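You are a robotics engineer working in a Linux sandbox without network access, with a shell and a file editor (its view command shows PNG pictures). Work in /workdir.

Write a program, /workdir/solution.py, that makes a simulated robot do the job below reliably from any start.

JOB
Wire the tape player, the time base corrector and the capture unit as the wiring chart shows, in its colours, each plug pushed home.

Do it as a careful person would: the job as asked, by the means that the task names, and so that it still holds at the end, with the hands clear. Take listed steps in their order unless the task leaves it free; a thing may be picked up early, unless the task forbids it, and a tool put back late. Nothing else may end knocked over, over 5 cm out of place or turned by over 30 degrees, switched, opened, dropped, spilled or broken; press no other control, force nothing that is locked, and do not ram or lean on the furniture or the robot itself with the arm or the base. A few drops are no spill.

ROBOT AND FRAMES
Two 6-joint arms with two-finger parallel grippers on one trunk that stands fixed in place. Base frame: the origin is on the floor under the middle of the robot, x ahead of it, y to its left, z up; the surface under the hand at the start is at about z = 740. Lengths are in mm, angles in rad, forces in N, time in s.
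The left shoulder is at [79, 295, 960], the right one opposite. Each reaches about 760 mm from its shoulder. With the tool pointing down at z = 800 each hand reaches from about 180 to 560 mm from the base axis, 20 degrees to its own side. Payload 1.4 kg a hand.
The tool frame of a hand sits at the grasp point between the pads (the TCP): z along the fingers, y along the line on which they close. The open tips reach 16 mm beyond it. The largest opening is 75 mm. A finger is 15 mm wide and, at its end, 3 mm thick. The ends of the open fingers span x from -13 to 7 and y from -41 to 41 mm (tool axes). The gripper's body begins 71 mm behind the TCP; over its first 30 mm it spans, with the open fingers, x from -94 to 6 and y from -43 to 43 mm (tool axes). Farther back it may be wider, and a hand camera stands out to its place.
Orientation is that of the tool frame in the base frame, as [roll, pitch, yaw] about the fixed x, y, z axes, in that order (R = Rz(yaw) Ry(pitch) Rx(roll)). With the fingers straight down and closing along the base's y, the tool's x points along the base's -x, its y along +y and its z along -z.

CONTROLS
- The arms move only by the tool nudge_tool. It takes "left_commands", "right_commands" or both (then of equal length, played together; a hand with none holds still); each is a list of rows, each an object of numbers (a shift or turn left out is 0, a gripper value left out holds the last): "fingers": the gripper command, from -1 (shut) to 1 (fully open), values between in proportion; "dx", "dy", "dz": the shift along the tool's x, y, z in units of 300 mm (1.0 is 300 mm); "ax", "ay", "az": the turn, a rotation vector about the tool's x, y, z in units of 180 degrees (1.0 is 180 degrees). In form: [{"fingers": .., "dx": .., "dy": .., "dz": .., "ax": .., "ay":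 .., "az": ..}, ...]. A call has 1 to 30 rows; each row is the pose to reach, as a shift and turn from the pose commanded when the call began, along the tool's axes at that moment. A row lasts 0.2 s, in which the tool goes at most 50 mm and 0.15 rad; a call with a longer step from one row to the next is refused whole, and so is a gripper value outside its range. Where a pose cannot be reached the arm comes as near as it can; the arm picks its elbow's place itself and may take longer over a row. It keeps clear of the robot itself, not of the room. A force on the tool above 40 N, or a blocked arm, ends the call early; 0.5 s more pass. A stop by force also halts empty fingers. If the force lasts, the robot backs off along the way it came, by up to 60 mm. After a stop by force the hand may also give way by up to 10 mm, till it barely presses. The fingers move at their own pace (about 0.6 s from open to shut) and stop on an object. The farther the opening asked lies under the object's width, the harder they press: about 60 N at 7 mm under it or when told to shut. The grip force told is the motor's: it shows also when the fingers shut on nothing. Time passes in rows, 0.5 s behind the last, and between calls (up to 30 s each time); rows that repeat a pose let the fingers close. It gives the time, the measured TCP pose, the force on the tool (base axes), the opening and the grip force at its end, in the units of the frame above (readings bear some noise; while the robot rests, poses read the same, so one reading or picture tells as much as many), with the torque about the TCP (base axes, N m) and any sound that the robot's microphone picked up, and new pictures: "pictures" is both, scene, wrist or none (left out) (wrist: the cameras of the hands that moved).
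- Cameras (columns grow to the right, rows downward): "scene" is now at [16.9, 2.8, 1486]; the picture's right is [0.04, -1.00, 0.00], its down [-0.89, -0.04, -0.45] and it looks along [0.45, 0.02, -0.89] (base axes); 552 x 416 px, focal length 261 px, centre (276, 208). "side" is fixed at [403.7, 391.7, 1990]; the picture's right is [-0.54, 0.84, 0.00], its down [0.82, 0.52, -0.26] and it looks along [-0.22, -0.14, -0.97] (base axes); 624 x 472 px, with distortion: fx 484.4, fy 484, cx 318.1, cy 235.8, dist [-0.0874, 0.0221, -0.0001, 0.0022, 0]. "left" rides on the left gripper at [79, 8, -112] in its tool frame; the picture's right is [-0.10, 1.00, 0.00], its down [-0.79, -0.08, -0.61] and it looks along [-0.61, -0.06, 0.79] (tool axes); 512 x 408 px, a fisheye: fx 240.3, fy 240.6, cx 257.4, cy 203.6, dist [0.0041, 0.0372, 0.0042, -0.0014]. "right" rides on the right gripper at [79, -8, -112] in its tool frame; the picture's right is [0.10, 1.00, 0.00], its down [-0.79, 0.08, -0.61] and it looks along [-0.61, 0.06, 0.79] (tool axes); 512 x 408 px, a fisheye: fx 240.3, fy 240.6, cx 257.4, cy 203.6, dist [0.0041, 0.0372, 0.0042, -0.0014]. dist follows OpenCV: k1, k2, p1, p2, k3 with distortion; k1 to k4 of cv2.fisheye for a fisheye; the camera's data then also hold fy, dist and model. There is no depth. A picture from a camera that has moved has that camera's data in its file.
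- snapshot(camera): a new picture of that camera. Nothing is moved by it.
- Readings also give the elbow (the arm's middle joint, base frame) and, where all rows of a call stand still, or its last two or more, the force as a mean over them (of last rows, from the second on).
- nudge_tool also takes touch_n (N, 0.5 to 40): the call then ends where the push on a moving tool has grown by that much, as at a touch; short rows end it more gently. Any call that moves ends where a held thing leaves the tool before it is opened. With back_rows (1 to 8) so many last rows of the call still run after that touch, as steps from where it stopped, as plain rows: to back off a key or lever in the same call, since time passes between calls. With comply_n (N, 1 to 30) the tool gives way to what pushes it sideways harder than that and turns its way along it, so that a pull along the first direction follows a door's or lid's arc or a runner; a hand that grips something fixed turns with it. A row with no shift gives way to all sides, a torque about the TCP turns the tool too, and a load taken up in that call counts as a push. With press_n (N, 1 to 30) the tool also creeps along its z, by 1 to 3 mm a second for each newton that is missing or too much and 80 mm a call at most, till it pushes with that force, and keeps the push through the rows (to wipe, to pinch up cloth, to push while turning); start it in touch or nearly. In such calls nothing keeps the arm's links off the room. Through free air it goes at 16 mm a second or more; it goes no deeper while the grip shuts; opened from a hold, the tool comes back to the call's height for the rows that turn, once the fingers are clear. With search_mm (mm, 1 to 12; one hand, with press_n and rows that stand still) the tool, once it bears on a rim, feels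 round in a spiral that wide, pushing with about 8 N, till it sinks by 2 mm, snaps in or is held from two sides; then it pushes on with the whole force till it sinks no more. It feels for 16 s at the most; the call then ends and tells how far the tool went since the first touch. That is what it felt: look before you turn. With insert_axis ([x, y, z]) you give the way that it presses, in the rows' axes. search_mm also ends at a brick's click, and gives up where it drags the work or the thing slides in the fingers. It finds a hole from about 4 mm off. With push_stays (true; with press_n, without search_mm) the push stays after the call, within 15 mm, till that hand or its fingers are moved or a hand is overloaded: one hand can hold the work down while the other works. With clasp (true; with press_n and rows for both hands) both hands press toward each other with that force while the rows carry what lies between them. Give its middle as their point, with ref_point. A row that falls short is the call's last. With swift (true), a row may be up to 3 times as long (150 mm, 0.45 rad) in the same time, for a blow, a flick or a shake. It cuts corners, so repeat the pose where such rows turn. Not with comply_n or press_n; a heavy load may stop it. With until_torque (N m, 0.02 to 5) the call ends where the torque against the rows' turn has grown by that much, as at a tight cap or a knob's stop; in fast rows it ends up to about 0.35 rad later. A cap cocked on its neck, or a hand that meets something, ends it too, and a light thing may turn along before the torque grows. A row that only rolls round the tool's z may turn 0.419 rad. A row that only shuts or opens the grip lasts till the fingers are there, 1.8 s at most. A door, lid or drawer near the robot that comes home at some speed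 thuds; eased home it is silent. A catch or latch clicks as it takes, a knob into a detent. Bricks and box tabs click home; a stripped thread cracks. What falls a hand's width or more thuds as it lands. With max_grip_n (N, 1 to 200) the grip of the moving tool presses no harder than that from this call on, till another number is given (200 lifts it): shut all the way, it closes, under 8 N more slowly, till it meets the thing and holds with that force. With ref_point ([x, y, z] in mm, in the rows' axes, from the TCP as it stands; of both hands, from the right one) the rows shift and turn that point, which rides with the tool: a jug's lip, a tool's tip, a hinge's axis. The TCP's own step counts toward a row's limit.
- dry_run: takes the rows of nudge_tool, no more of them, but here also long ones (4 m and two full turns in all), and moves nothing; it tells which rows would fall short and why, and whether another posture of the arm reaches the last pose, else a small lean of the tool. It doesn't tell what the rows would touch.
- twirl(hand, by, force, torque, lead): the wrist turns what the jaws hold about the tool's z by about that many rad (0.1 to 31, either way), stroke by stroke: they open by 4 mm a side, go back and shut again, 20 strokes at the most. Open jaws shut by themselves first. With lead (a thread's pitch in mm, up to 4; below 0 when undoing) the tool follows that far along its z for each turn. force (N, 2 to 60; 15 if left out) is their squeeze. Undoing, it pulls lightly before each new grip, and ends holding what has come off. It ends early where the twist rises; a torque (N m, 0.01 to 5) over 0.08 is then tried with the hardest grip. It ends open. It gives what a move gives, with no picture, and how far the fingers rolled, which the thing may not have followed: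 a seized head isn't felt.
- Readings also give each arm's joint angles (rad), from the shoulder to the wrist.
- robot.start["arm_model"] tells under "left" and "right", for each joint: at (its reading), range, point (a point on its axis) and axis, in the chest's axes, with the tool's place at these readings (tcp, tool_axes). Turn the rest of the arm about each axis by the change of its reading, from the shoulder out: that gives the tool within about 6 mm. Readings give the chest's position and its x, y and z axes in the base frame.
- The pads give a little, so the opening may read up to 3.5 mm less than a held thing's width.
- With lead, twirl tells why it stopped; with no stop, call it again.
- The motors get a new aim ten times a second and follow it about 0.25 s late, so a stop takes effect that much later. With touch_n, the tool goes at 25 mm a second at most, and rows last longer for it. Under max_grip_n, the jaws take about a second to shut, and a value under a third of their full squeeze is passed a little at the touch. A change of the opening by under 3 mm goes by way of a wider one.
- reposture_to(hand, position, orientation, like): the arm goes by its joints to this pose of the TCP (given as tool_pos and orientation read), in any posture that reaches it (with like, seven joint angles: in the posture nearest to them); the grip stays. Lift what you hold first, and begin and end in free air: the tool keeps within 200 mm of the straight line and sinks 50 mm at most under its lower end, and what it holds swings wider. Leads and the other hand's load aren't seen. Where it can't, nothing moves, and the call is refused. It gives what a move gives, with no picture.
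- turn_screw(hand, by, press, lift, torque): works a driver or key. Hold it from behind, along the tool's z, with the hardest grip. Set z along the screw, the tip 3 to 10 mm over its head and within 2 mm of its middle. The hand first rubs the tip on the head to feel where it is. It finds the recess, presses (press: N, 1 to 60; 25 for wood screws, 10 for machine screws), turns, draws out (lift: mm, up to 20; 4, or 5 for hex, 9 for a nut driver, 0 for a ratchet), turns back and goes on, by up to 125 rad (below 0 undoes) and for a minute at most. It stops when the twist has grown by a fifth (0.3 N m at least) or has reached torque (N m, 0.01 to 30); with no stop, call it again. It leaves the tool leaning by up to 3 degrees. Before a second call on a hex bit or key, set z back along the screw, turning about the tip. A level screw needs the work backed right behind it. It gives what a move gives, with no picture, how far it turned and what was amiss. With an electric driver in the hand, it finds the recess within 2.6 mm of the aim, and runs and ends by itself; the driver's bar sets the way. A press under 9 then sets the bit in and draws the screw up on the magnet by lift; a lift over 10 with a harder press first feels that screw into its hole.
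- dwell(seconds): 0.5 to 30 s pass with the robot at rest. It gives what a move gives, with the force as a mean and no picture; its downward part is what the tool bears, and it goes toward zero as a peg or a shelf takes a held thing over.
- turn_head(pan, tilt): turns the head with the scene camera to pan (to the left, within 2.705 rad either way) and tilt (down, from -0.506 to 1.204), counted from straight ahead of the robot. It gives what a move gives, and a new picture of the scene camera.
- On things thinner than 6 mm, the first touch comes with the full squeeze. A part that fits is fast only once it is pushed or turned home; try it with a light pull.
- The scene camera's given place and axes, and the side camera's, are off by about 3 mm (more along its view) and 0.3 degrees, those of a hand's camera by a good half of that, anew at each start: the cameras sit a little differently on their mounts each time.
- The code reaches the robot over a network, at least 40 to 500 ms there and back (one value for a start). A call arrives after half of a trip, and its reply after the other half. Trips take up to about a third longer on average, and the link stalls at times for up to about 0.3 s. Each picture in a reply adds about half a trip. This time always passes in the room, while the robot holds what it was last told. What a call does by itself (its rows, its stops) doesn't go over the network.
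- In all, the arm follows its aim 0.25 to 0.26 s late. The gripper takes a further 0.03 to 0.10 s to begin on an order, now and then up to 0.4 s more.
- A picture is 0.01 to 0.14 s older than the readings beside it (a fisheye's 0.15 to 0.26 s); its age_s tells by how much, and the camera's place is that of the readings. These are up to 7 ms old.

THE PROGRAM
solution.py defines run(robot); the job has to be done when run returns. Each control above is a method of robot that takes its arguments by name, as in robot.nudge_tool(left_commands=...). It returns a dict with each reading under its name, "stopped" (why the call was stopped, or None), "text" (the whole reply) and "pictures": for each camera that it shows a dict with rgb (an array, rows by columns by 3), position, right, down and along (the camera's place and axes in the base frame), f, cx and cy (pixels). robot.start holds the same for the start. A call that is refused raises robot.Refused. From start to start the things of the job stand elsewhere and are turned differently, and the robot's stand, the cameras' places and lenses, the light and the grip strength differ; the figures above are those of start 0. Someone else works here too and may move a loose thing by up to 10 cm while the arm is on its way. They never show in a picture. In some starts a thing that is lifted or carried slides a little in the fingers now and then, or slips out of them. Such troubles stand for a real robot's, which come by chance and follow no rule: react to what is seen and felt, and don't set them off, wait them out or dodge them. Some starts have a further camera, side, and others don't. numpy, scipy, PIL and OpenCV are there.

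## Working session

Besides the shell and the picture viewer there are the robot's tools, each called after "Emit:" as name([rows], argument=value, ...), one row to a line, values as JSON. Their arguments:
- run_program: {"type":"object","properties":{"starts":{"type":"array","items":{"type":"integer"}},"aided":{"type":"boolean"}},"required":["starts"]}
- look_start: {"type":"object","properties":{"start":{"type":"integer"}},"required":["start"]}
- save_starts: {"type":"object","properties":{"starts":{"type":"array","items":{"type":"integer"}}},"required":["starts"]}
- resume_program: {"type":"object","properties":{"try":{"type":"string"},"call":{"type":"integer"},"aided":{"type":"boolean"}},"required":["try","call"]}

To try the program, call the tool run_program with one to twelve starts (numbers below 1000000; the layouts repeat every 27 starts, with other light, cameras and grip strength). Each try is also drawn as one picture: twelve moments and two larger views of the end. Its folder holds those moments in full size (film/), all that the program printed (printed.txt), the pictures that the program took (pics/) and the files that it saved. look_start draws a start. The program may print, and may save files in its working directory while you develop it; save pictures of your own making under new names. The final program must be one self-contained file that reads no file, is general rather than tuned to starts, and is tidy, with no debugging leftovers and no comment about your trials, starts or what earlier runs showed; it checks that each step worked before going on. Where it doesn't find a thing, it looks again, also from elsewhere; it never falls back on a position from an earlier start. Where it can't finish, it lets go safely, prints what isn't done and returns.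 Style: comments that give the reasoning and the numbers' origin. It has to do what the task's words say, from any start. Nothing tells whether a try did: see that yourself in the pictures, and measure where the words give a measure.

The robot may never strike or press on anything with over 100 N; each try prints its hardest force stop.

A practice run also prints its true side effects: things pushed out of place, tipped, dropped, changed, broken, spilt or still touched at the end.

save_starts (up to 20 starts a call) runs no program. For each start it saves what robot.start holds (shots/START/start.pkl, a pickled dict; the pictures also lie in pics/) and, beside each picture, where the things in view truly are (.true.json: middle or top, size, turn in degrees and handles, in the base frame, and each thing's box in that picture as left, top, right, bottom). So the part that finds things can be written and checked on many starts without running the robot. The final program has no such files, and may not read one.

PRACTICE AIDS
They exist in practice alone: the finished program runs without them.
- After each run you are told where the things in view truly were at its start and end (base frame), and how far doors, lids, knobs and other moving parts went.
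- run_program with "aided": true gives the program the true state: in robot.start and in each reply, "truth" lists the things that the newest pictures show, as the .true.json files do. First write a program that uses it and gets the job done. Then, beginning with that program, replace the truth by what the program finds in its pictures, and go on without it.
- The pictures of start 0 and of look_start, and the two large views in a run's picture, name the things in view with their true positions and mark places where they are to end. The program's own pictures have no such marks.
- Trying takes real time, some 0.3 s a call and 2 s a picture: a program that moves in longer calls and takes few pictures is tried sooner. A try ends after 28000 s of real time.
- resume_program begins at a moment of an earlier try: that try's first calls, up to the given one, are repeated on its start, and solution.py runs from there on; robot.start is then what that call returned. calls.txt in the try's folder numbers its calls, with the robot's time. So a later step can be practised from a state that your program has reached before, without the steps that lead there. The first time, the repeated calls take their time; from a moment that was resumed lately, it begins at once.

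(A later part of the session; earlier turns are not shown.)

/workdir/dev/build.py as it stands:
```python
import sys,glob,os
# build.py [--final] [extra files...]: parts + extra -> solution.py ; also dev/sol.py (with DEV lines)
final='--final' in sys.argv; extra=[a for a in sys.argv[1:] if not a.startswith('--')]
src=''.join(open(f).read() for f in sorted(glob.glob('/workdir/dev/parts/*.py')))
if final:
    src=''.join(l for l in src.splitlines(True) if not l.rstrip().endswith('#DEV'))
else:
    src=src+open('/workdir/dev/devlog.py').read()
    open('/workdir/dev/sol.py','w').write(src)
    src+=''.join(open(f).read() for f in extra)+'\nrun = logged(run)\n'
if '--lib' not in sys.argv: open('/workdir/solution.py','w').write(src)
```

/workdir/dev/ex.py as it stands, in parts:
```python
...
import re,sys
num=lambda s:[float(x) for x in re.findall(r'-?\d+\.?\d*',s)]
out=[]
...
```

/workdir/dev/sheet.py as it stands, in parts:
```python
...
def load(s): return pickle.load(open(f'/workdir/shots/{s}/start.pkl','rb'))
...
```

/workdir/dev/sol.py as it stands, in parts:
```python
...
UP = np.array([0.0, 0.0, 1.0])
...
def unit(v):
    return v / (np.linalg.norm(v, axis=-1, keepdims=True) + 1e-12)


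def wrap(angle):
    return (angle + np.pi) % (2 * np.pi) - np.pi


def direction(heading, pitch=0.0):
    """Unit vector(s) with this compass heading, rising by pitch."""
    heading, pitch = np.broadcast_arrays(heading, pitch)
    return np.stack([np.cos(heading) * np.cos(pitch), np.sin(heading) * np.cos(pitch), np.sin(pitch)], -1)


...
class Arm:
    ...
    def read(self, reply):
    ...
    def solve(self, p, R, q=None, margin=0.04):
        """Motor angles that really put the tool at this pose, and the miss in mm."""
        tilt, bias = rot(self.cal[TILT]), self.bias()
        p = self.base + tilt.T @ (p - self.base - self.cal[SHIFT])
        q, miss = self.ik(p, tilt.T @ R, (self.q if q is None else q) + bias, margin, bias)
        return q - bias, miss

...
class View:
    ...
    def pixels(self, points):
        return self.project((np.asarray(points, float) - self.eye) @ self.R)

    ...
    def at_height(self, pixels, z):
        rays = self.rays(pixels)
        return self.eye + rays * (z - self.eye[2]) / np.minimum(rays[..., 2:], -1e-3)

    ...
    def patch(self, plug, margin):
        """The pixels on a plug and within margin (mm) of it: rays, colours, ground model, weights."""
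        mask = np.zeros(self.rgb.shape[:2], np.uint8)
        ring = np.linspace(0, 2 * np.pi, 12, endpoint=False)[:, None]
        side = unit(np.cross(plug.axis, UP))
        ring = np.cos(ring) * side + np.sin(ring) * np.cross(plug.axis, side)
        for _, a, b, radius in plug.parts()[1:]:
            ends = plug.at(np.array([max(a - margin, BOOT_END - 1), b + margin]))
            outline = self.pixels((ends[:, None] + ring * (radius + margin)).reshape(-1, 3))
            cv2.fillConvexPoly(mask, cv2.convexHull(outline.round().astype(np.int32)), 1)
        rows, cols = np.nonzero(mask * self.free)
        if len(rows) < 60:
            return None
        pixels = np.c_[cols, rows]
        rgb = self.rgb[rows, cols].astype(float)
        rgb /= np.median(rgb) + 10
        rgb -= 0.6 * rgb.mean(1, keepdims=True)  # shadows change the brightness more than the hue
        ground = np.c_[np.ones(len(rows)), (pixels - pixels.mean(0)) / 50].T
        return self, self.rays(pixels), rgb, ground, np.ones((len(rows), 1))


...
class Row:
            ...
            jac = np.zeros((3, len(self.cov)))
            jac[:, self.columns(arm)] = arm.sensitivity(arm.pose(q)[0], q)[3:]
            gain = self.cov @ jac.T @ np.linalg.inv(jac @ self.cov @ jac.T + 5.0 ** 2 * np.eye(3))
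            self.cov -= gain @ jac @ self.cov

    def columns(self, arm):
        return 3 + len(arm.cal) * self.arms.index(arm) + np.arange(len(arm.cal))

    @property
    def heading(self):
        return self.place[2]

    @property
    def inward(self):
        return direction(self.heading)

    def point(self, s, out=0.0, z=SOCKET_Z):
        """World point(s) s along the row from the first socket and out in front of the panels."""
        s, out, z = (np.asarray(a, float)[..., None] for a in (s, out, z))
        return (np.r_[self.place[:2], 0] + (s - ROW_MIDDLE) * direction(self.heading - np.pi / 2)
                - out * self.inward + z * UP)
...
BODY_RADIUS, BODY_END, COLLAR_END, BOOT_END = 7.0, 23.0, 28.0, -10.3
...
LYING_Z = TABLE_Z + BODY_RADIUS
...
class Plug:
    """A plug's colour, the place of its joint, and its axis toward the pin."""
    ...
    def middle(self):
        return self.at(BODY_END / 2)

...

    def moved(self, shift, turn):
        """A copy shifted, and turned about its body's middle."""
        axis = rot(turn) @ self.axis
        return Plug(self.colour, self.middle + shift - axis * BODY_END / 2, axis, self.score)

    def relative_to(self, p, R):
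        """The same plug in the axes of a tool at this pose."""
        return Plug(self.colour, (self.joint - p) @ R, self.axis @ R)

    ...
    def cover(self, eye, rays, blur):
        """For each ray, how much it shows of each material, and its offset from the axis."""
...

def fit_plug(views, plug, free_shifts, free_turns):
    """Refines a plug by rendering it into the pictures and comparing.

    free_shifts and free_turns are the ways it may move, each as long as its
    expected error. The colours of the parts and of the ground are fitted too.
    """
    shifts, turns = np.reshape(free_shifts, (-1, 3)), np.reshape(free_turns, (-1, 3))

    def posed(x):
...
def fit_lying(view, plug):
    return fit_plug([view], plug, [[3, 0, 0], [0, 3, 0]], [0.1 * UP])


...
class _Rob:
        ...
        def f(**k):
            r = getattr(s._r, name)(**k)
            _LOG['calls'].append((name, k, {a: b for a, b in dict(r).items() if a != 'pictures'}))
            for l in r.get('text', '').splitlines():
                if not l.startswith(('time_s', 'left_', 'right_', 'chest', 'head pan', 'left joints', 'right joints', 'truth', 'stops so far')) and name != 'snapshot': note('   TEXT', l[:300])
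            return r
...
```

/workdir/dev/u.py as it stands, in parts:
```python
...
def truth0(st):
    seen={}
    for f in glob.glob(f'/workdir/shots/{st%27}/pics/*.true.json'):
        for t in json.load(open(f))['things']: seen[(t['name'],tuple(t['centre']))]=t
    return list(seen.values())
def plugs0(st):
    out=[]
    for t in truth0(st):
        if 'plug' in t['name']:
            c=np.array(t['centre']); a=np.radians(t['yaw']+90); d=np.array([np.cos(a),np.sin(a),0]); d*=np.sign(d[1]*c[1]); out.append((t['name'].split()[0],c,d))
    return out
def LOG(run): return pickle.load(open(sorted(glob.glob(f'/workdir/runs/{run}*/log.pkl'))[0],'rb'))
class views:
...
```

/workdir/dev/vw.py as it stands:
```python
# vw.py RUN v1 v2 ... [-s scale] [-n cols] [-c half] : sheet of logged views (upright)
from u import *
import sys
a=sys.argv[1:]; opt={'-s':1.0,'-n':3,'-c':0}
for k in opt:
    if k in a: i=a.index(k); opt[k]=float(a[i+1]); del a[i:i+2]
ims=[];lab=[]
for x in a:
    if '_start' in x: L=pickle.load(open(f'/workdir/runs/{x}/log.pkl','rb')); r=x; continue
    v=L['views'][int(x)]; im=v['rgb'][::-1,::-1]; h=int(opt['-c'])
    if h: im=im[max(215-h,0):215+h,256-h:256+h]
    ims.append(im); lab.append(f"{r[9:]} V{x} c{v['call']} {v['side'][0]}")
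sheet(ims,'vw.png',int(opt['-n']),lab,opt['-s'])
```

View /workdir/dev/v/vw.png

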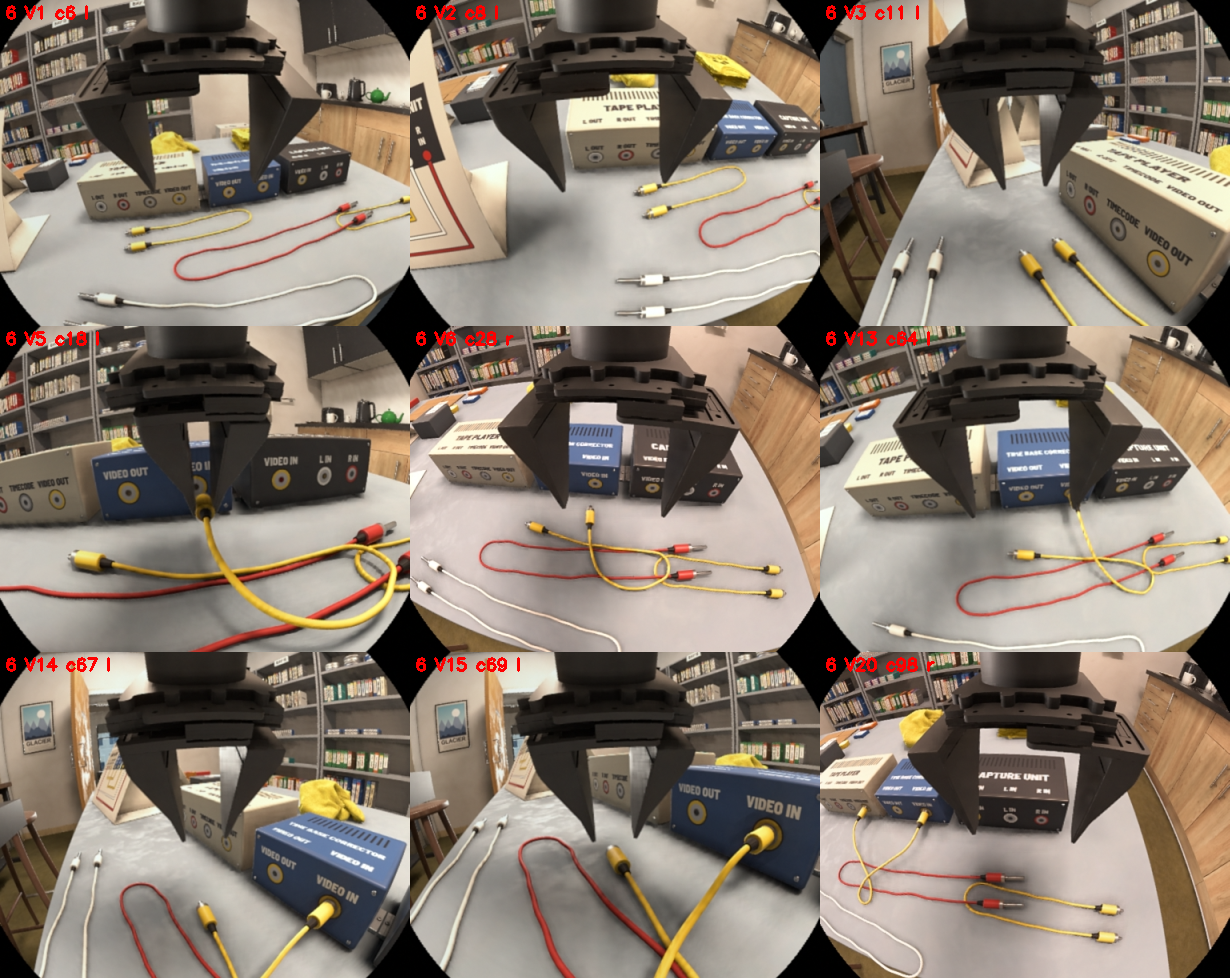

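```bash
cd /workdir/dev; grep " look " /workdir/runs/016_start2/notes.txt | sed -n 30,75p | awk '{printf "%s; ", $0}' | sed 's/  */ /g; s/look //g; s/tcp //g; s/\.[0-9]*//g; s/ [0-9]*s\]/]/g;s/right/r/g;s/left/l/g' | cut -c1-2200; python - <<'E'
from u import *
for st in range(27):
    T=truth0(st); 
    rx=[t for t in T if 'player' in t['name']]
    P=plugs0(st)
    print(st,rx[0]['centre'][:2] if rx else None,' '.join(f"{n[0]}({c[0]:.0f},{c[1]:.0f})" for n,c,d in sorted(P,key=lambda p:-p[1][0])))
E
```

```text
[132] r 0 [ 337 -272 781] V29; [135] r 0 [ 338 -272 756] V30; [138] r 8 [ 402 -101 795] V31; [140] r 8 [ 423 -102 785] V32; [144] r 7 [ 439 -105 785] V33; [157] r 4 [ 361 -193 900] V34; [161] l 0 [ 433 -212 872] V35; [168] l 0 [ 420 -219 782] V36; [176] l 0 [ 423 -220 773] V37; [183] r 3 [ 415 -229 898] V38; [186] r 4 [ 426 -198 851] V39; [188] r 0 [ 426 -199 781] V40; [194] r 9 [383 137 790] V41; [204] l 5 [398 140 908 ] V42; [206] l 6 [390 118 850] V43; [209] l 0 [391 120 780 ] V44; [213] l 0 [392 119 756] V45; [215] l 3 [378 268 796] V46; [217] l 3 [401 268 784] V47; [219] l 3 [417 269 785] V48; [232] l 3 [403 269 783 ] V49; [235] l 3 [418 270 782] V50; [248] l 3 [405 270 786] V51; [250] l 4 [418 268 788] V52; [263] l 3 [404 265 787] V53; [266] l 3 [418 266 784] V54; [279] l 3 [401 270 781 ] V55; [282] l 3 [416 274 783] V56; [295] l 3 [404 269 778] V57; [297] l 3 [420 268 780] V58; [315] l 3 [379 271 901] V59; [318] r 0 [274 -88 898] V60; [320] r 5 [ 366 -194 901] V61; [322] r 0 [ 253 -199 901 ] V62; [324] r 4 [ 451 -273 901] V63; [326] r 3 [409 -69 900] V64; [328] r 0 [299 -17 896] V65; [332] l 3 [373 133 899] V66; [334] l 3 [343 278 896] V67; [336] l 3 [378 275 903 ] V68; [339] r 0 [276 -90 899] V69; [341] r 5 [ 361 -196 902] V70; [343] r 0 [ 251 -202 902]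 V71; [345] r 4 [ 450 -275 900] V72; [347] r 3 [410 -68 899 ] V73; [349] r 3 [300 -20 896] V74; 
0 None y(352,-353) y(340,249) r(327,-155) y(312,-365) y(303,267) r(286,-145) w(255,374) w(213,368)
1 None y(522,247) r(492,-378) y(482,233) r(454,-374) y(370,-359) w(363,278) y(332,-335) w(323,261)
2 None y(446,314) r(431,-245) y(408,332) y(403,-343) r(389,-245) y(362,-334) w(272,309) w(247,358)
3 None r(479,-425) r(446,-451) y(423,201) y(386,220) y(358,-392) y(318,-401) w(292,220) w(252,217)
4 None r(558,-372) r(517,-356) y(478,267) y(436,260) w(356,275) y(341,-232) w(316,265) y(300,-239)
5 None r(439,-307) r(404,-282) y(397,319) y(360,340) w(318,250) w(277,251) y(262,-192) y(227,-169)
6 None y(485,239) y(444,232) r(442,-168) r(400,-171) y(398,-331) y(356,-325) w(346,269) w(304,273)
7 None r(428,-314) y(414,192) r(390,-336) y(376,174) y(317,-419) w(309,141) y(278,-398) w(269,127)
8 None r(396,-453) r(386,-434) y(374,148) y(333,140) y(307,-457) y(271,-478) w(265,235) w(224,225)
9 None y(483,239) r(463,-131) y(462,-315) y(445,262) y(427,-292) r(421,-123) w(360,345) w(318,337)
10 None r(449,-267) y(417,362) r(411,-250) y(376,373) y(363,-287) y(322,-278) w(319,300) w(277,305)
11 None r(465,-437) r(424,-435) y(396,253) y(354,246) w(311,286) y(299,-356) w(270,279) y(258,-358)
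12 None y(437,238) r(413,-135) y(395,250) r(376,-157) w(312,374) y(292,-147) w(272,386) y(264,-138)
13 None r(471,-195) r(419,-204) y(413,365) y(374,347) y(333,-213) w(300,332) y(291,-199) w(258,328)
14 None y(472,304) r(437,-395) y(434,-470) y(430,301) r(397,-383) y(393,-462) w(308,220) w(270,201)
15 None r(447,-324) r(411,-303) y(346,-344) y(336,243) w(310,293) y(305,-354) y(294,240) w(275,327)
16 None r(481,-250) r(448,-275) y(440,257) y(400,270) y(351,-320) y(311,-309) w(308,205) w(285,283)
17 None r(461,-477) r(426,-500) y(361,251) y(322,-438) y(319,246) y(288,-463) w(256,179) w(215,168)
18 None y(442,189) r(407,-317) y(407,-522) y(402,202) y(366,-518) r(365,-327) w(297,199) w(254,202)
19 None y(474,243) r(447,-233) y(434,255) r(393,-255) w(364,172) y(356,-243) w(324,175) y(318,-258)
20 None r(461,-318) r(422,-304) y(403,365) y(362,360) y(299,-215) w(298,316) y(260,-230) w(256,315)
21 None y(487,194) r(460,-444) y(446,202) r(420,-461) w(351,241) y(325,-436) w(310,233) y(309,-453)
22 None r(471,-404) r(432,-418) y(406,228) y(366,214) y(311,-235) y(273,-254) w(262,148) w(256,180)
23 None r(409,-351) r(374,-328) y(347,313) y(305,319) w(258,306) y(256,-193) y(218,-175) w(216,310)
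24 None y(483,168) r(459,-234) y(442,175) y(419,-398) r(418,-239) y(382,-379) w(347,358) w(305,358)
25 None r(462,-371) r(424,-389) y(342,227) y(303,241) y(253,-227) w(252,347) y(212,-233) w(210,350)
26 None y(468,318) r(464,-301) r(427,-282) y(426,317) y(365,-239) w(354,201) y(325,-228) w(314,212)
```

```bash
cd /workdir/dev; python vw.py 016_start2 2 34 38 41 42 46 58 59 67 -s 0.8
```

```text
(no output)
```

View /workdir/dev/v/vw.png

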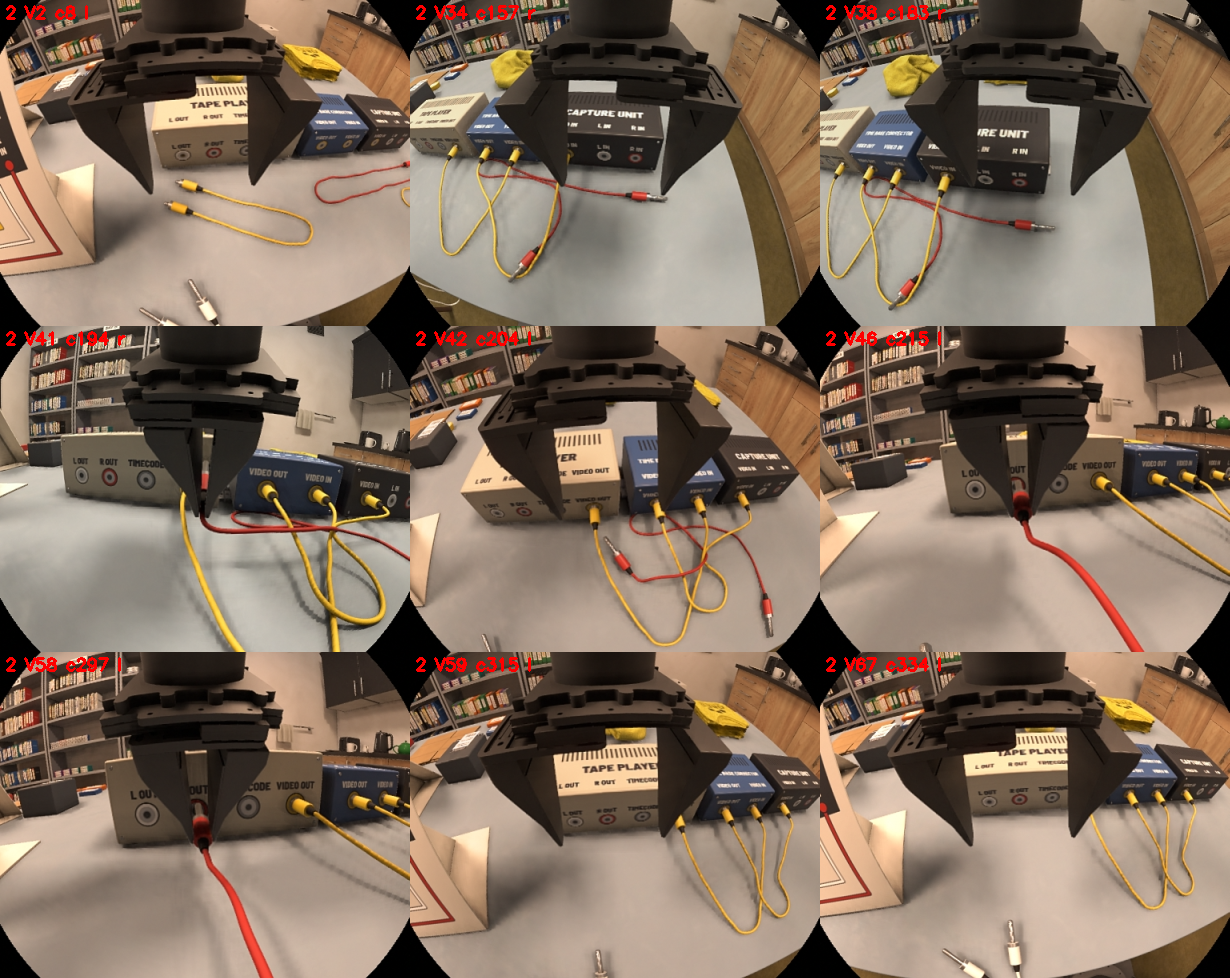

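```bash
cd /workdir/dev; n=$(grep -n "thud" /workdir/runs/016_start3/notes.txt | head -1 | cut -d: -f1); sed -n "$((n-22)),$((n+8))p" /workdir/runs/016_start3/notes.txt | sed 's/  */ /g' | cut -c1-170
```

```text
[73 158s] send left 12 slack [ 0.51 -1.74 -0.67 0.91 0.75 0.77] F [-0.3 0.9 -2.2] w 26.60 None
[73 158s] way 810 False room 9.23 miss 50.31 jump 0.09
[73 158s] way 810 True room 13.43 miss 50.31 jump 0.10
[74 164s] send left 22 slack [-0.28 -0.46 -0.93 1.24 -0.58 -0.8 ] F [ 0.9 -0.3 -1.5] w 26.60 None
[75 166s] send left 10 slack [-0.81 0.54 -0.86 0.6 0.76 -0.9 ] F [-1.6 -1.3 -2. ] w 26.60 None
[75 166s] way 810 False room 91.27 miss 2.98 jump 0.08
[76 170s] send right 16 slack [ 0.32 1.52 -0.98 -1.16 -0.99 0.83] F [-2.6 0.5 -0.3] w 74.90 None
[77 170s] look right 6 tcp [ 360.02 -300.12 900.48] V16
[77 170s] survey [ 370.34 -297.87 775. ] [<yellow [ 310.1 -382.6 747. ] h-82.9 p0.0 s0.92>, <yellow [ 350.9 -373.8 747. ] h-82.9 p0.0 s0.91>, <yellow [482.1 84.9 747. ] h
[77 170s] PLAN 4 <yellow [ 350.5 -373.5 747. ] h-76.8 p0.0 s0.91> [607. 127.] right [ 0. 35. 0.] 7.50 None None
[77 170s] way 810 False room 72.70 miss 0.00 jump 0.09
[78 179s] send right 19 slack [ 0.79 1.29 0.75 -0.76 0.97 1.07] F [ 0.4 -0.6 1.6] w 27.40 None
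[79 181s] send right 8 slack [0.44 1.19 1.16 0.73 1.05 0.85] F [-0.5 -0.2 1.2] w 27.40 None
[80 181s] look right 0 tcp [ 350.24 -375.74 852.77] V17
[80 181s] hover <yellow [ 350.5 -373.5 747. ] h-76.8 p0.0 s0.91> [<yellow [ 353.2 -376. 747. ] h-77.1 p0.0 s0.93>, <yellow [ 312.2 -385.7 747. ] h-77.1 p0.0 s0.92>]
[81 184s] send right 7 slack [ 0.13 1.08 1.37 -1.5 0.9 0.62] F [ 0. -0.3 1.2] w 27.40 None
[81 184s] off [0.77 0.76 0.21] [-0.09 0.16 0.07]
[82 184s] look right 0 tcp [ 353.62 -375.91 781.54] V18
[82 184s] low <yellow [ 352.2 -375.6 746.6] h-77.8 p0.0 s0.93> 0.43
[83 187s] send right 8 slack [-0.21 1.34 1.17 -1.34 0.82 -0.72] F [-0.1 1. 4.4] w 27.40 None
[83 187s] off [1.06 0.87 0.88] [-0.15 -0.08 0.15]
[83 187s] down [-0.63 1.22 -0.12]
[84 188s] TEXT heard: thud
[84 188s] TEXT stopped in row 1 (right hand): the force on the tool passed its limit at 40 N (the readings are from after the stop); the commanded pose is now the measure
[84 188s] send right 3 slack [0. 0. 0. 0. 0. 0.] F [-0.8 0.4 0.7] w 1.90 stopped in row 1 (right hand): the force on the tool passed its limit at 40 N (the readings are f
[84 188s] grip 1.90
[85 188s] look right 0 tcp [ 355.97 -376.56 757.92] V19
[86 190s] send right 2 slack [ 0. 0.02 0. -0.03 0. -0. ] F [-1.3 0.5 0. ] w 1.90 None
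[87 191s] send right 3 slack [-0.14 -0.01 0.01 -0.02 -0.01 -0.02] F [-0.4 0.3 0.7] w 27.80 None
[88 194s] send right 12 slack [-0.45 -1.43 -1.08 0.41 -0.05 -0.83] F [-0.7 -0.1 -1.3] w 27.80 None
[88 194s] PICK FAILED failed
```

```bash
cd /workdir/dev; python vw.py 016_start3 16 18 19 -s 1
```

```text
(no output)
```

View /workdir/dev/v/vw.png

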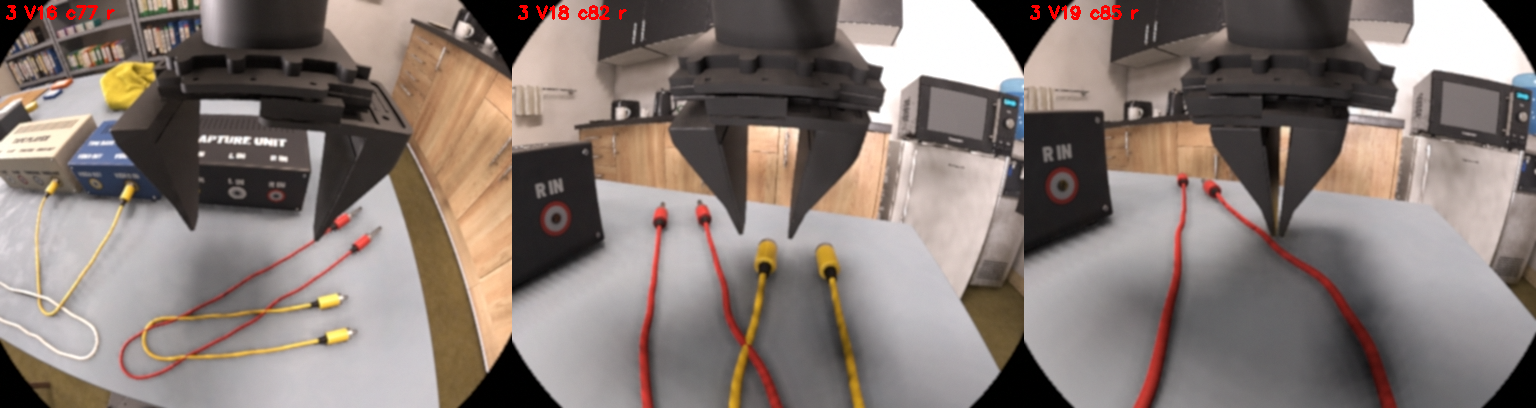

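```bash
cd /workdir/dev; cat > t.sh <<'E'
#!/bin/bash
# t.sh RUN [maxchars]: one-paragraph story of a run
grep -h "PLAN\|FAILED\|OUTCOME\|NOSNAP\|PUSHED\|HAUL\|heard: [tp]\|passed its limit\|rror\|REFUSED\|] grip " /workdir/runs/$1/notes.txt | python3 -c "
import sys,re
o=[]
for l in sys.stdin:
    c=l[1:].split()[0]; l=l.split('] ',1)[1].strip(); n=re.findall(r'-?\d+\.?\d*',l); f=[float(x) for x in n]
    if l.startswith('PLAN'):
        col=re.search('<(.)',l).group(1); a='L' if 'left' in l else 'R'
        o.append(f'\n[{c}] {n[0]}{col} s{f[7]:.0f},{f[8]:.0f} h{f[4]:.0f} q{f[6]:.2f} {a}'+(f' ({f[9]:.0f},{f[10]:.0f},{f[11]:.0f})@{f[12]:.0f}>{f[13]:.0f},{f[14]:.0f},h{f[16]:.0f}' if l.count('<')>1 else ''))
    elif l.startswith('grip'): o.append('w%.0f'%f[0] if not 11<f[0]<15 else '')
    elif 'NOSNAP' in l: o.append('x%.0f'%f[1])
    elif 'passed its' in l: o.append(f'FORCE{f[1]:.0f}@{c}')
    elif 'heard' in l: o.append(l.split('heard: ')[1].upper()+'@'+c)
    elif 'OUTCOME' in l or 'FAILED' in l: o.append(l.split()[-1])
    else: o.append(l[:50])
s=' '.join(x for x in o if x).replace(' \n','\n')
s=re.sub(r'\n\[\d+\] (\d.) [^\n>]* [LR] home(?=\n|$)',r' |\1 ok',s)
print('$1',s[:${2:-1500}])"
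E
chmod +x t.sh; for s in 7 4 11; do ./t.sh 016_start$s 2300; done
```

```text
016_start7 
[8] 5y s-21,70 h113 q0.93 R (-20,35,-15)@12>418,-222,h-0 w0 failed
[28] 5y s-27,64 h111 q0.93 R (-20,35,-15)@-12>418,-220,h-0 w0 failed
[48] 5y s-27,64 h111 q0.91 R (-20,35,-15)@22>418,-220,h-0 |5y ok |3y ok |4y ok
[169] 6y s487,190 h-111 q0.93 R (0,15,0)@12>354,-239,h-25 |6y ok
[225] 1r s412,48 h-54 q0.87 R (-12,35,0)@-12>353,141,h0 w5 POP@234
[241] 1r s-8,168 h11 q0.92 L (0,15,0)@12>353,141,h0 |1r ok
[308] 8r s422,35 h-57 q0.85 R (160,-8,-15)@-12>354,-239,h-45 w0 failed
[328] 8r s421,36 h-60 q0.81 R (160,-8,-15)@-12>354,-239,h-45 w0 failed
[344] 8r s421,36 h-60 q0.81 R (160,-8,-15)@-12>354,-239,h-45 w2 THUD@357
[366] 8r s427,128 h-90 q0.92 R x-1 x-1 x-1 x-1 x-1 x-1 missed |8r ok |7w ok
[555] 0w s72,204 h97 q0.91 R x-10 x-10 x-10 x-10 x-33 partly PUSHED 0 4.32 True
[721] 4y s192,18 h40 q0.81 L (-12,35,0)@-12>324,-220,h-45 gone
[730] 4y s199,19 h49 q0.92 R (20,35,-28)@12>324,-80,h-45 w0 failed
[750] 4y s189,26 h56 q0.90 R (0,35,0)@-12>354,-80,h0 w2 failed
[768] 4y s171,29 h76 q0.84 R (0,35,-15)@-12>354,-80,h0 w3 FORCE40@782 FORCE0@782
[792] 4y s175,91 h45 q0.86 R x-6 x-14 x-14 x-16 partly
[894] 4y s245,16 h-50 q0.86 L (0,35,15)@-12>324,-80,h-45 gone
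[905] 4y s247,16 h123 q0.83 R (20,-8,-15)@22>324,-80,h-45 gone
[928] 4y s338,28 h-118 q0.73 R (200,-8,-28)@-12>324,-80,h-45 gone
[953] 4y s327,3 h-13 q0.72 R (0,35,0)@-12>324,-80,h-45 gone
[977] 4y s242,42 h159 q0.71 R (180,35,0)@12>324,-80,h-45 w3
[1003] 4y s247,32 h-28 q0.82 R x-9 x-8 x-12 partly
016_start4  |5y ok |3y ok |4y ok
[112] 6y s504,234 h-92 q0.94 R (0,15,0)@12>404,-202,h-0
[135] 6y s470,111 h-50 q0.92 R x-8 x-8 x-7 x-4 x-5 x-3 missed |6y ok
[286] 1r s630,-27 h-112 q0.91 R (25,15,0)@12>405,58,h25 w0 failed
[308] 1r s631,-24 h-116 q0.91 R (0,-8,0)@-12>404,-62,h-0 w5 |1r ok |8r ok
[410] 7w s10,176 h100 q0.94 R (0,35,-15)@12>449,-222,h-25
[431] 7w s480,79 h-46 q0.90 R x-3 x-3 x-3 x-3 x-4 x-3 missed
[544] 7w s490,71 h-8 q0.93 R x-3 x-3 x-3 x-4 x-3 x-3 missed
[654] 7w s491,71 h-2 q0.94 R lost
[678] 7w s483,31 h82 q0.84 R (0,15,-15)@12>374,-242,h-45 w0 failed
[696] 7w s511,28 h-53 q0.83 R (160,-8,-15)@12>374,-222,h-45 gone
[702] 7w s485,39 h72 q0.82 R (20,-8,-15)@-12>374,-242,h-25 w0 failed
[723] 7w s472,32 h109 q0.81 R (-20,15,-15)@12>374,-242,h-25 gone
[734] 7w s472,31 h106 q0.80 R (20,-8,-15)@-12>374,-242,h-25 gone
[745] 7w s484,62 h-8 q0.96 R x1 x1 x1 x-1 x0 x-1 missed
[860] 7w s487,62 h-3 q0.94 R x-0 x-0 x-1 x-1 x-1 x-2 missed
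[970] 7w s490,65 h-2 q0.95 R x-1 x-2 x-3 x-4 x-5 x-42 partly
[1084] 0w s474,38 h-150 q0.89 R (168,35,0)@12>375,138,h-65 |0w ok |7w ok
016_start11  |5y ok |3y ok
[78] 4y s567,191 h-67 q0.84 R FORCE40@86 FORCE0@86 home
[108] 6y s537,226 h-97 q0.84 R FORCE40@120 FORCE0@120 x-17 x-20 x-25 x-27 FORCE40@208 FORCE0@208 x-26 FORCE40@228 FORCE0@228 x-27 missed
[252] 6y s420,25 h-31 q0.82 R (0,35,15)@12>354,-200,h0 |6y ok
[300] 1r s641,20 h-95 q0.87 R (20,35,15)@12>379,141,h0
[324] 1r s120,89 h2 q0.91 L x-1 x-1 x-2 x-1 x-2 x-11 missed
[444] 1r s81,69 h7 q0.91 L x0 x-1 x-1 x-0 x-0 x-0 missed
[553] 1r s60,64 h-10 q0.91 L x-1 x-1 x-2 x-1 x-1 x-11 missed
[667] 1r s61,70 h-8 q0.91 L x-1 x-2 x-1 x-1 x-1 x-10 missed
[784] 1r s56,74 h-3 q0.92 L x-1 x-10 x-0 x-12 home |8r ok
[933] 7w s-54,172 h104 q0.95 L (-25,35,0)@12>325,-200,h-45 |7w ok
[993] 0w s356,135 h-48 q0.81 L w2 failed
[1016] 0w s32,237 h86 q0.89 L (0,-8,0)@12>354,220,h0 |0w ok
```

```bash
cd /workdir/dev; for s in 0 1 4 7 8 9 10 11 12; do python3 - $s <<'E'
import sys,re
L=open(f'/workdir/runs/016_start{sys.argv[1]}/notes.txt').read().splitlines()
for i,l in enumerate(L):
    if '] PLAN' in l: pl=l
    if '] low <' in l: low=l; v=L[i-1].split()[-1]
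    if '] down' in l: dn=l; F=[x for x in L[i-3:i] if ' send ' in x][-1].split('F')[1].split(']')[0]
    if '] grip ' in l:
        w=float(l.split()[-1]); n=[float(x) for x in re.findall(r'-?\d+\.?\d*',pl.split('] ',1)[1])]
        if (n[12]>0 and not 11<w<15) or w<3.5:
            lo=[float(x) for x in re.findall(r'-?\d+\.?\d*',low.split('<')[1])]
            print(sys.argv[1],l.split()[0],v,'left' in pl and 'L' or 'R','g',n[9:13],'xyz',[round(x) for x in lo[:3]],'dis',lo[-1],'dn',re.sub(' +',' ',dn.split('down')[1]),'F',re.sub(' +',' ',F),'w',w)
E
done | head -30
```

```text
0 [354 V61 L g [0.0, -8.0, 15.0, 11.5] xyz [195, 299, 753] dis 0.15 dn  [-0.51 1.3 -1.32] F  [-0.2 0.3 1.2 w 10.8
1 [385 V76 R g [0.0, 35.0, -28.0, 11.5] xyz [378, 258, 749] dis 0.36 dn  [ 1.16 -1.36 2.62] F  [-0.7 -3. 0.1 w 0.0
1 [413 V82 R g [0.0, 35.0, -28.0, 44.0] xyz [382, 258, 752] dis 0.44 dn  [ 1.09 -0.68 0.56] F  [-0.1 -0.4 0.8 w 0.0
4 [301 V55 R g [25.0, 15.0, 0.0, 11.5] xyz [568, -350, 755] dis 0.35 dn  [-0.5 -0.11 3.16] F  [-2.4 -0.6 0.8 w 0.0
4 [689 V122 R g [0.0, 15.0, -15.0, 11.5] xyz [500, -238, 751] dis 0.46 dn  [-0.29 0.27 1.36] F  [-1.9 0. 0.9 w 0.0
4 [716 V128 R g [20.0, -8.0, -15.0, -12.0] xyz [498, -233, 746] dis 0.49 dn  [-1.53 0.02 1.64] F  [ 0.8 -0.8 3.6 w 0.0
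7 [19 V4 R g [-20.0, 35.0, -15.0, 11.5] xyz [417, 181, 754] dis 0.82 dn  [ 1.32 -0.34 -0.02] F  [-0.7 0.2 1.1 w 0.1
7 [39 V8 R g [-20.0, 35.0, -15.0, -12.0] xyz [423, 184, 755] dis 0.1 dn  [ 1.25 1.07 -0.92] F  [ 0.9 1.4 -0.8 w 0.0
7 [321 V70 R g [160.0, -8.0, -15.0, -12.0] xyz [443, -246, 755] dis 0.93 dn  [-1.45 -1.74 1.86] F  [-0.1 -0.5 2.4 w 0.0
7 [337 V74 R g [160.0, -8.0, -15.0, -12.0] xyz [444, -245, 750] dis 0.61 dn  [ 0.85 0.22 -0.44] F  [-1. 0.1 2.2 w 0.0
7 [356 V78 R g [160.0, -8.0, -15.0, -12.0] xyz [446, -241, 739] dis 0.14 dn  [-0.08 -0.03 4.35] F  [-1. 0.5 8.6 w 1.9
7 [743 V139 R g [20.0, 35.0, -28.0, 11.5] xyz [457, -36, 748] dis 1.14 dn  [ 2.71 -0.42 1.81] F  [ 1.3 -0.5 1.5 w 0.0
7 [761 V143 R g [0.0, 35.0, 0.0, -12.0] xyz [455, -30, 745] dis 2.69 dn  [ 4.61 -0.34 3.86] F  [0. 0.5 2.  w 1.5
7 [780 V147 R g [0.0, 35.0, -15.0, -12.0] xyz [452, -14, 746] dis 0.04 dn  [ 0.11 -1.82 0.95] F  [ 0.7 -0.6 0.7 w 2.7
7 [993 V195 R g [180.0, 35.0, 0.0, 11.5] xyz [456, -77, 748] dis 0.92 dn  [3.74 5.09 5.13] F  [-1. 0.9 3.2 w 3.1
8 [203 V40 R g [-20.0, 35.0, -15.0, 11.5] xyz [291, 6, 754] dis 0.02 dn  [-0.08 1.91 -1.37] F  [ 0. -0.2 1.1 w 0.0
8 [222 V44 R g [-25.0, 35.0, 0.0, -12.0] xyz [287, 6, 752] dis 0.46 dn  [ 1.82 -0.61 -0.36] F  [0.3 0.2 0.9 w 1.3
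8 [243 V48 R g [0.0, 35.0, 0.0, 44.0] xyz [290, 9, 752] dis 1.87 dn  [ 0.2 -0.91 -0.53] F  [-0.5 -0.3 1.7 w 0.0
8 [262 V52 R g [-20.0, 35.0, -15.0, 11.5] xyz [292, 5, 756] dis 0.02 dn  [ 0.2 -0.95 0.54] F  [-0.6 0.1 1.  w 0.1
8 [282 V56 R g [-25.0, 35.0, 0.0, -12.0] xyz [290, 5, 755] dis 1.22 dn  [ 1.24 1.69 -1.68] F  [-0.5 0. -1.2 w 0.2
8 [302 V60 R g [0.0, 35.0, 0.0, 44.0] xyz [288, 1, 749] dis 1.7 dn  [-0.14 -0.09 -1.37] F  [-0.5 0.4 1.4 w 4.9
11 [1008 V162 L g [0.0, 35.0, 0.0, 7.5] xyz [351, -138, 740] dis 0.72 dn  [-0.47 2.86 3.88] F  [-2.3 5. 5.9 w 2.1
```

```bash
cd /workdir/dev; python3 - <<'E'
import sys,re,glob,collections
R=collections.defaultdict(list)
for f in glob.glob('/workdir/runs/016_*/notes.txt'):
    L=open(f).read().splitlines(); cur=None
    for l in L:
        if '] PLAN' in l: n=[float(x) for x in re.findall(r'-?\d+\.?\d*',l.split('] ',1)[1])]; along=n[12]; out=n[8]
        if '] hover' in l:
            P=[(m[0],[float(x) for x in re.findall(r'-?\d+\.?\d*',m[1])]) for m in re.findall(r'<(\w+) (.*?)>',l)]
            c,p=P[0]; same=[q for k,q in P[1:] if k==c and abs((q[3]-p[3]+180)%360-180)<37]
            cur=(c[0],p[5],min(same,key=lambda q:(q[0]-p[0])**2+(q[1]-p[1])**2)[5],out) if same else None
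        if '] grip ' in l and cur:
            w=float(l.split()[-1]); good=(11<w<13.5) or (along<0 and 3.5<w<7)
            R[cur[0],good].append(cur[1:])
for k in sorted(R): 
    v=sorted(R[k],key=lambda x:x[1]); v=v[:14] if k[1] else v[-14:]
    print(k,len(R[k]),' '.join(f'{a*100:.0f}/{b*100:.0f}@{o:.0f}' for a,b,o in v))
E
```

```text
('r', False) 11 81/78@36 85/79@35 81/80@36 91/81@-27 92/85@156 93/86@153 94/88@153 93/88@154 91/91@157 92/94@154 93/95@55
('r', True) 46 88/87@32 93/87@128 91/87@69 92/88@80 91/88@-24 87/88@48 91/89@89 91/89@64 92/89@74 90/90@28 91/90@70 94/90@123 93/91@-20 92/92@75
('w', False) 46 73/71@27 74/72@28 74/72@30 81/72@135 72/75@19 78/76@128 76/76@39 84/81@31 82/83@39 87/84@16 83/88@150 95/91@161 92/93@234 94/94@158
('w', True) 45 73/62@-16 79/63@-8 72/65@-8 74/66@-16 72/67@-15 72/68@-16 91/80@158 95/83@172 81/85@121 88/86@48 91/87@204 94/89@205 84/89@228 91/89@173
('y', False) 24 71/67@102 74/67@104 74/70@97 77/73@2 90/78@60 86/79@118 84/80@29 83/81@102 92/85@19 83/87@26 90/88@26 93/91@64 93/92@70 91/93@127
('y', True) 74 82/82@32 84/84@118 87/84@117 86/84@91 86/85@101 82/85@25 87/86@21 95/87@197 92/87@197 92/87@111 90/87@70 93/87@88 84/87@191 91/87@116
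```

```bash
cd /workdir/dev; python - <<'E'
import re
s=open('parts/40_plug.py').read()
a=s.index('def fit_plug(')
new='''def misfit(plug, patch, blur):
    """Renders a plug into a patch of a picture, and gives what that leaves unexplained.

    The colours of the parts and of the ground are fitted, so the light doesn't matter.
    """
    view, rays, rgb, ground = patch
    shown, across = plug.cover(view.eye, rays, blur / view.focal[0])
    side = np.clip(across / BODY_RADIUS, -1, 1)
    plastic = shown[0] + 0.72 * shown[2] + shown[3]  # the back is in shade
    shading = [shown[0], shown[2], shown[3] * side, shown[3] * side ** 2, shown[4] * side]
    basis = np.vstack([plastic, shown[[1, 4, 5]], (1 - shown.sum(0)) * ground, shading]).T
    ridge = np.diag([1e-3] * (basis.shape[1] - 5) + [0.1 * len(rays)] * 2 + [0.01 * len(rays)] * 3)
    colours = np.linalg.solve(basis.T @ basis + ridge, basis.T @ rgb)
    return np.vstack([np.sqrt(ridge) @ colours, basis @ colours - rgb]).ravel() / 0.25


def fit_plug(view, plug, free_shifts, free_turns):
    """Refines a plug in a picture. free_shifts and free_turns are the ways it may move, each as long as its expected error."""
    shifts, turns = np.reshape(free_shifts, (-1, 3)), np.reshape(free_turns, (-1, 3))

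    def posed(x):
        return plug.moved(x[:len(shifts)] @ shifts, x[len(shifts):] @ turns)

    x = np.zeros(len(shifts) + len(turns))
    for blur, margin in ((2.0, 5), (1.0, 3), (0.8, 3)):
        patch = view.patch(posed(x), margin)
        for _ in range(4 if patch else 0):
            miss, *nudged = [np.r_[y, misfit(posed(y), patch, blur)] for y in [x, *(x + 0.01 * np.eye(len(x)))]]
            jac = (np.array(nudged) - miss).T / 0.01
            x = x - np.linalg.solve(jac.T @ jac, jac.T @ miss)
    return posed(x)


def fit_lying(view, plug):
    return fit_plug(view, plug, [[3, 0, 0], [0, 3, 0]], [0.1 * UP])


def fit_pitch(view, plug):
    """A lying plug with its pitch, as seen from behind and above. Its stiff cable tips it by up to 12 degrees."""
    def pitched(pitch, lift=0.0):
        return Plug(plug.colour, plug.joint + lift * across_sight, direction(plug.heading, pitch), plug.score)

    across_sight = unit(np.cross(np.cross(plug.axis, UP), plug.joint - view.eye))
    patch = view.patch(pitched(0.25), 5)
    trials = [pitched(*trial) for trial in product(np.radians(np.arange(-14, 23, 2)), (-2, -1, 0, 1, 2))]
    best = min(trials, key=lambda trial: np.linalg.norm(misfit(trial, patch, 1.0))) if patch else plug
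    # Nose down, it rests on its collar.
    height = LYING_Z + COLLAR_END * max(-best.axis[2], 0)
    return fit_lying(view, best.moved(view.at_height(view.pixels(best.joint), height) - best.joint, 0 * UP))


def triangulate(high, low, plug):
    """A plug's pose from two pictures taken at different heights, and how far (mm) they disagree."""
    for _ in range(2):
        fits = [fit_lying(view, plug) for view in (high, low)]
        # Each fit slides along its line of sight if the assumed height changes.
        slopes = [(fit.middle - view.eye) / (fit.middle[2] - view.eye[2]) for fit, view in zip(fits, (high, low))]
        closing, gap = slopes[0] - slopes[1], fits[1].middle - fits[0].middle
        rise = closing @ gap / (closing @ closing)
        plug = fits[1].moved(rise * slopes[1], wrap(fits[0].heading - fits[1].heading) * UP)
    return plug, np.linalg.norm(gap - rise * closing)
'''
s=s[:a]+new
s=s.replace('''    def moved(self''','''    @property
    def pitch(self):
        return float(np.arcsin(self.axis[2]))

    def moved(self''')
open('parts/40_plug.py','w').write(s)
s=open('parts/20_view.py').read()
s=s.replace("ground, np.ones((len(rows), 1))","ground").replace("rays, colours, ground model, weights.","rays, colours and a model of the ground; or None.")
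open('parts/20_view.py','w').write(s)
for f in ('60_hands','70_job'):
    s=open(f'parts/{f}.py').read(); s=s.replace('fit_plug([view]','fit_plug(view'); open(f'parts/{f}.py','w').write(s)
E
python build.py --lib; cat > p2.py <<'E'
from u import *
from sol import *
P=pickle.load(open('picks016.pkl','rb'))
def mk(d): return Plug(d['colour'],d['joint'],d['axis'])
rows=[]
for p in P:
    if not p['ends']: continue
    V=views(p); H=mk(p['held']); hi,lo,g=V[0],V[1],V[2]
    low=Plug(H.colour,p['low'][:3],direction(np.radians(p['low'][3])))
    flat=fit_lying(hi,Plug(H.colour,hi.at_height(hi.pixels(low.joint),LYING_Z),low.axis))
    C=fit_pitch(hi,flat); B,_=triangulate(hi,lo,C); D=fit_lying(lo,Plug(H.colour,lo.at_height(lo.pixels(B.joint),C.joint[2]),C.axis))
    al=lambda q:(q.relative_to(g.tcp,g.tool).joint-H.joint)@H.axis
    rows.append((p['st'],p['call'],H.colour=='yellow',len(p['ends'])==1 and p['o']=='home',p['ends'][0][0],al(low),al(B),al(C),al(D),np.degrees(C.pitch),low.joint[2],B.joint[2]-C.joint[2],H.joint@H.axis))
R=np.array(rows,float); pickle.dump(R,open('p2.pkl','wb'))
ok=np.abs(R[:,4]+3)<9; print(ok.sum(),len(R))
for n,k in zip('ABCD',range(5,9)):
    e=R[ok,4]-R[ok,k]; print(n,'mean %.1f sd %.2f mad %.2f'%(e.mean(),e.std(),1.48*np.median(np.abs(e-np.median(e)))))
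for w in (0.25,.5,.75):
    e=R[ok,4]-(w*R[ok,6]+(1-w)*R[ok,7]); print(w,'mean %.1f sd %.2f'%(e.mean(),e.std()))
print('z sd old %.2f new %.2f mean %.2f'%(R[:,10].std(),R[:,11].std(),R[:,11].mean()))
print(R[~ok].round(1))
E
time python p2.py
```

```text
112 113
A mean -2.1 sd 1.86 mad 1.57
B mean -2.1 sd 1.81 mad 1.41
C mean -0.9 sd 1.64 mad 1.39
D mean 0.1 sd 2.74 mad 2.33
0.25 mean -1.2 sd 1.48
0.5 mean -1.5 sd 1.45
0.75 mean -1.8 sd 1.57
z sd old 2.39 new 2.15 mean -1.35
[[ 11.  121.    1.    0.  -16.4  -0.   -0.1  -0.5  -1.1   2.  746.4  -0.6  -0.7]]
real	0m55.171s
user	0m54.164s
sys	0m1.045s
```

```bash
cd /workdir/dev; python - <<'E'
from u import *
L=LOG('016_start12')
for n,k,r in L['calls']:
    if 'heard' in r.get('text',''): print(list(r.keys())); print(r['text'][-400:]); break
import collections
print(collections.Counter(n for n,k,r in L['calls'] if 'heard' in r.get('text','')))
for n,k,r in L['calls']:
    if n=='snapshot': print(list(r.keys()), r['text'][:200]); break
E
cat /workdir/runs/016_*/notes.txt | grep -o "heard: .*" | sort | uniq -c | sort -rn | head
```

```text
['stopped', 'text', 'time_s', 'left_tool_pos', 'left_orientation', 'left_contact_force', 'left_mean force', 'left_torque', 'left_gripper_width', 'left_grip_force', 'left_joint angles', 'left_elbow', 'right_tool_pos', 'right_orientation', 'right_contact_force', 'right_mean force', 'right_torque', 'right_gripper_width', 'right_grip_force', 'right_joint angles', 'right_elbow', "left joints allow a turn about the tool's z of", 'chest position', 'chest axes', 'heard']
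n force: [-0.6, 0.66, -0.64]
right_torque: [0.02, -0.05, -0.01]
right_gripper_width: 75.0
right_grip_force: 0.1
right_joint angles: [-0.473, -0.096, 0.0, 1.656, 1.489, 1.559, -0.438]
right_elbow: [53.6, -296.7, 1223.2]
left joints allow a turn about the tool's z of: [2.793, -1.222]
chest position: [0.0, -0.1, 960.2]
chest axes: [[1.0, 0.0, 0.0003], [0.0, 1.0, 0.0], [-0.0003, 0.0, 1.0]]
heard: snap
Counter({'nudge_tool': 8})
['stopped', 'text', 'taken'] taken
     91 heard: snap
      5 heard: pop
      4 heard: thud
      2 heard: thud, thud
```

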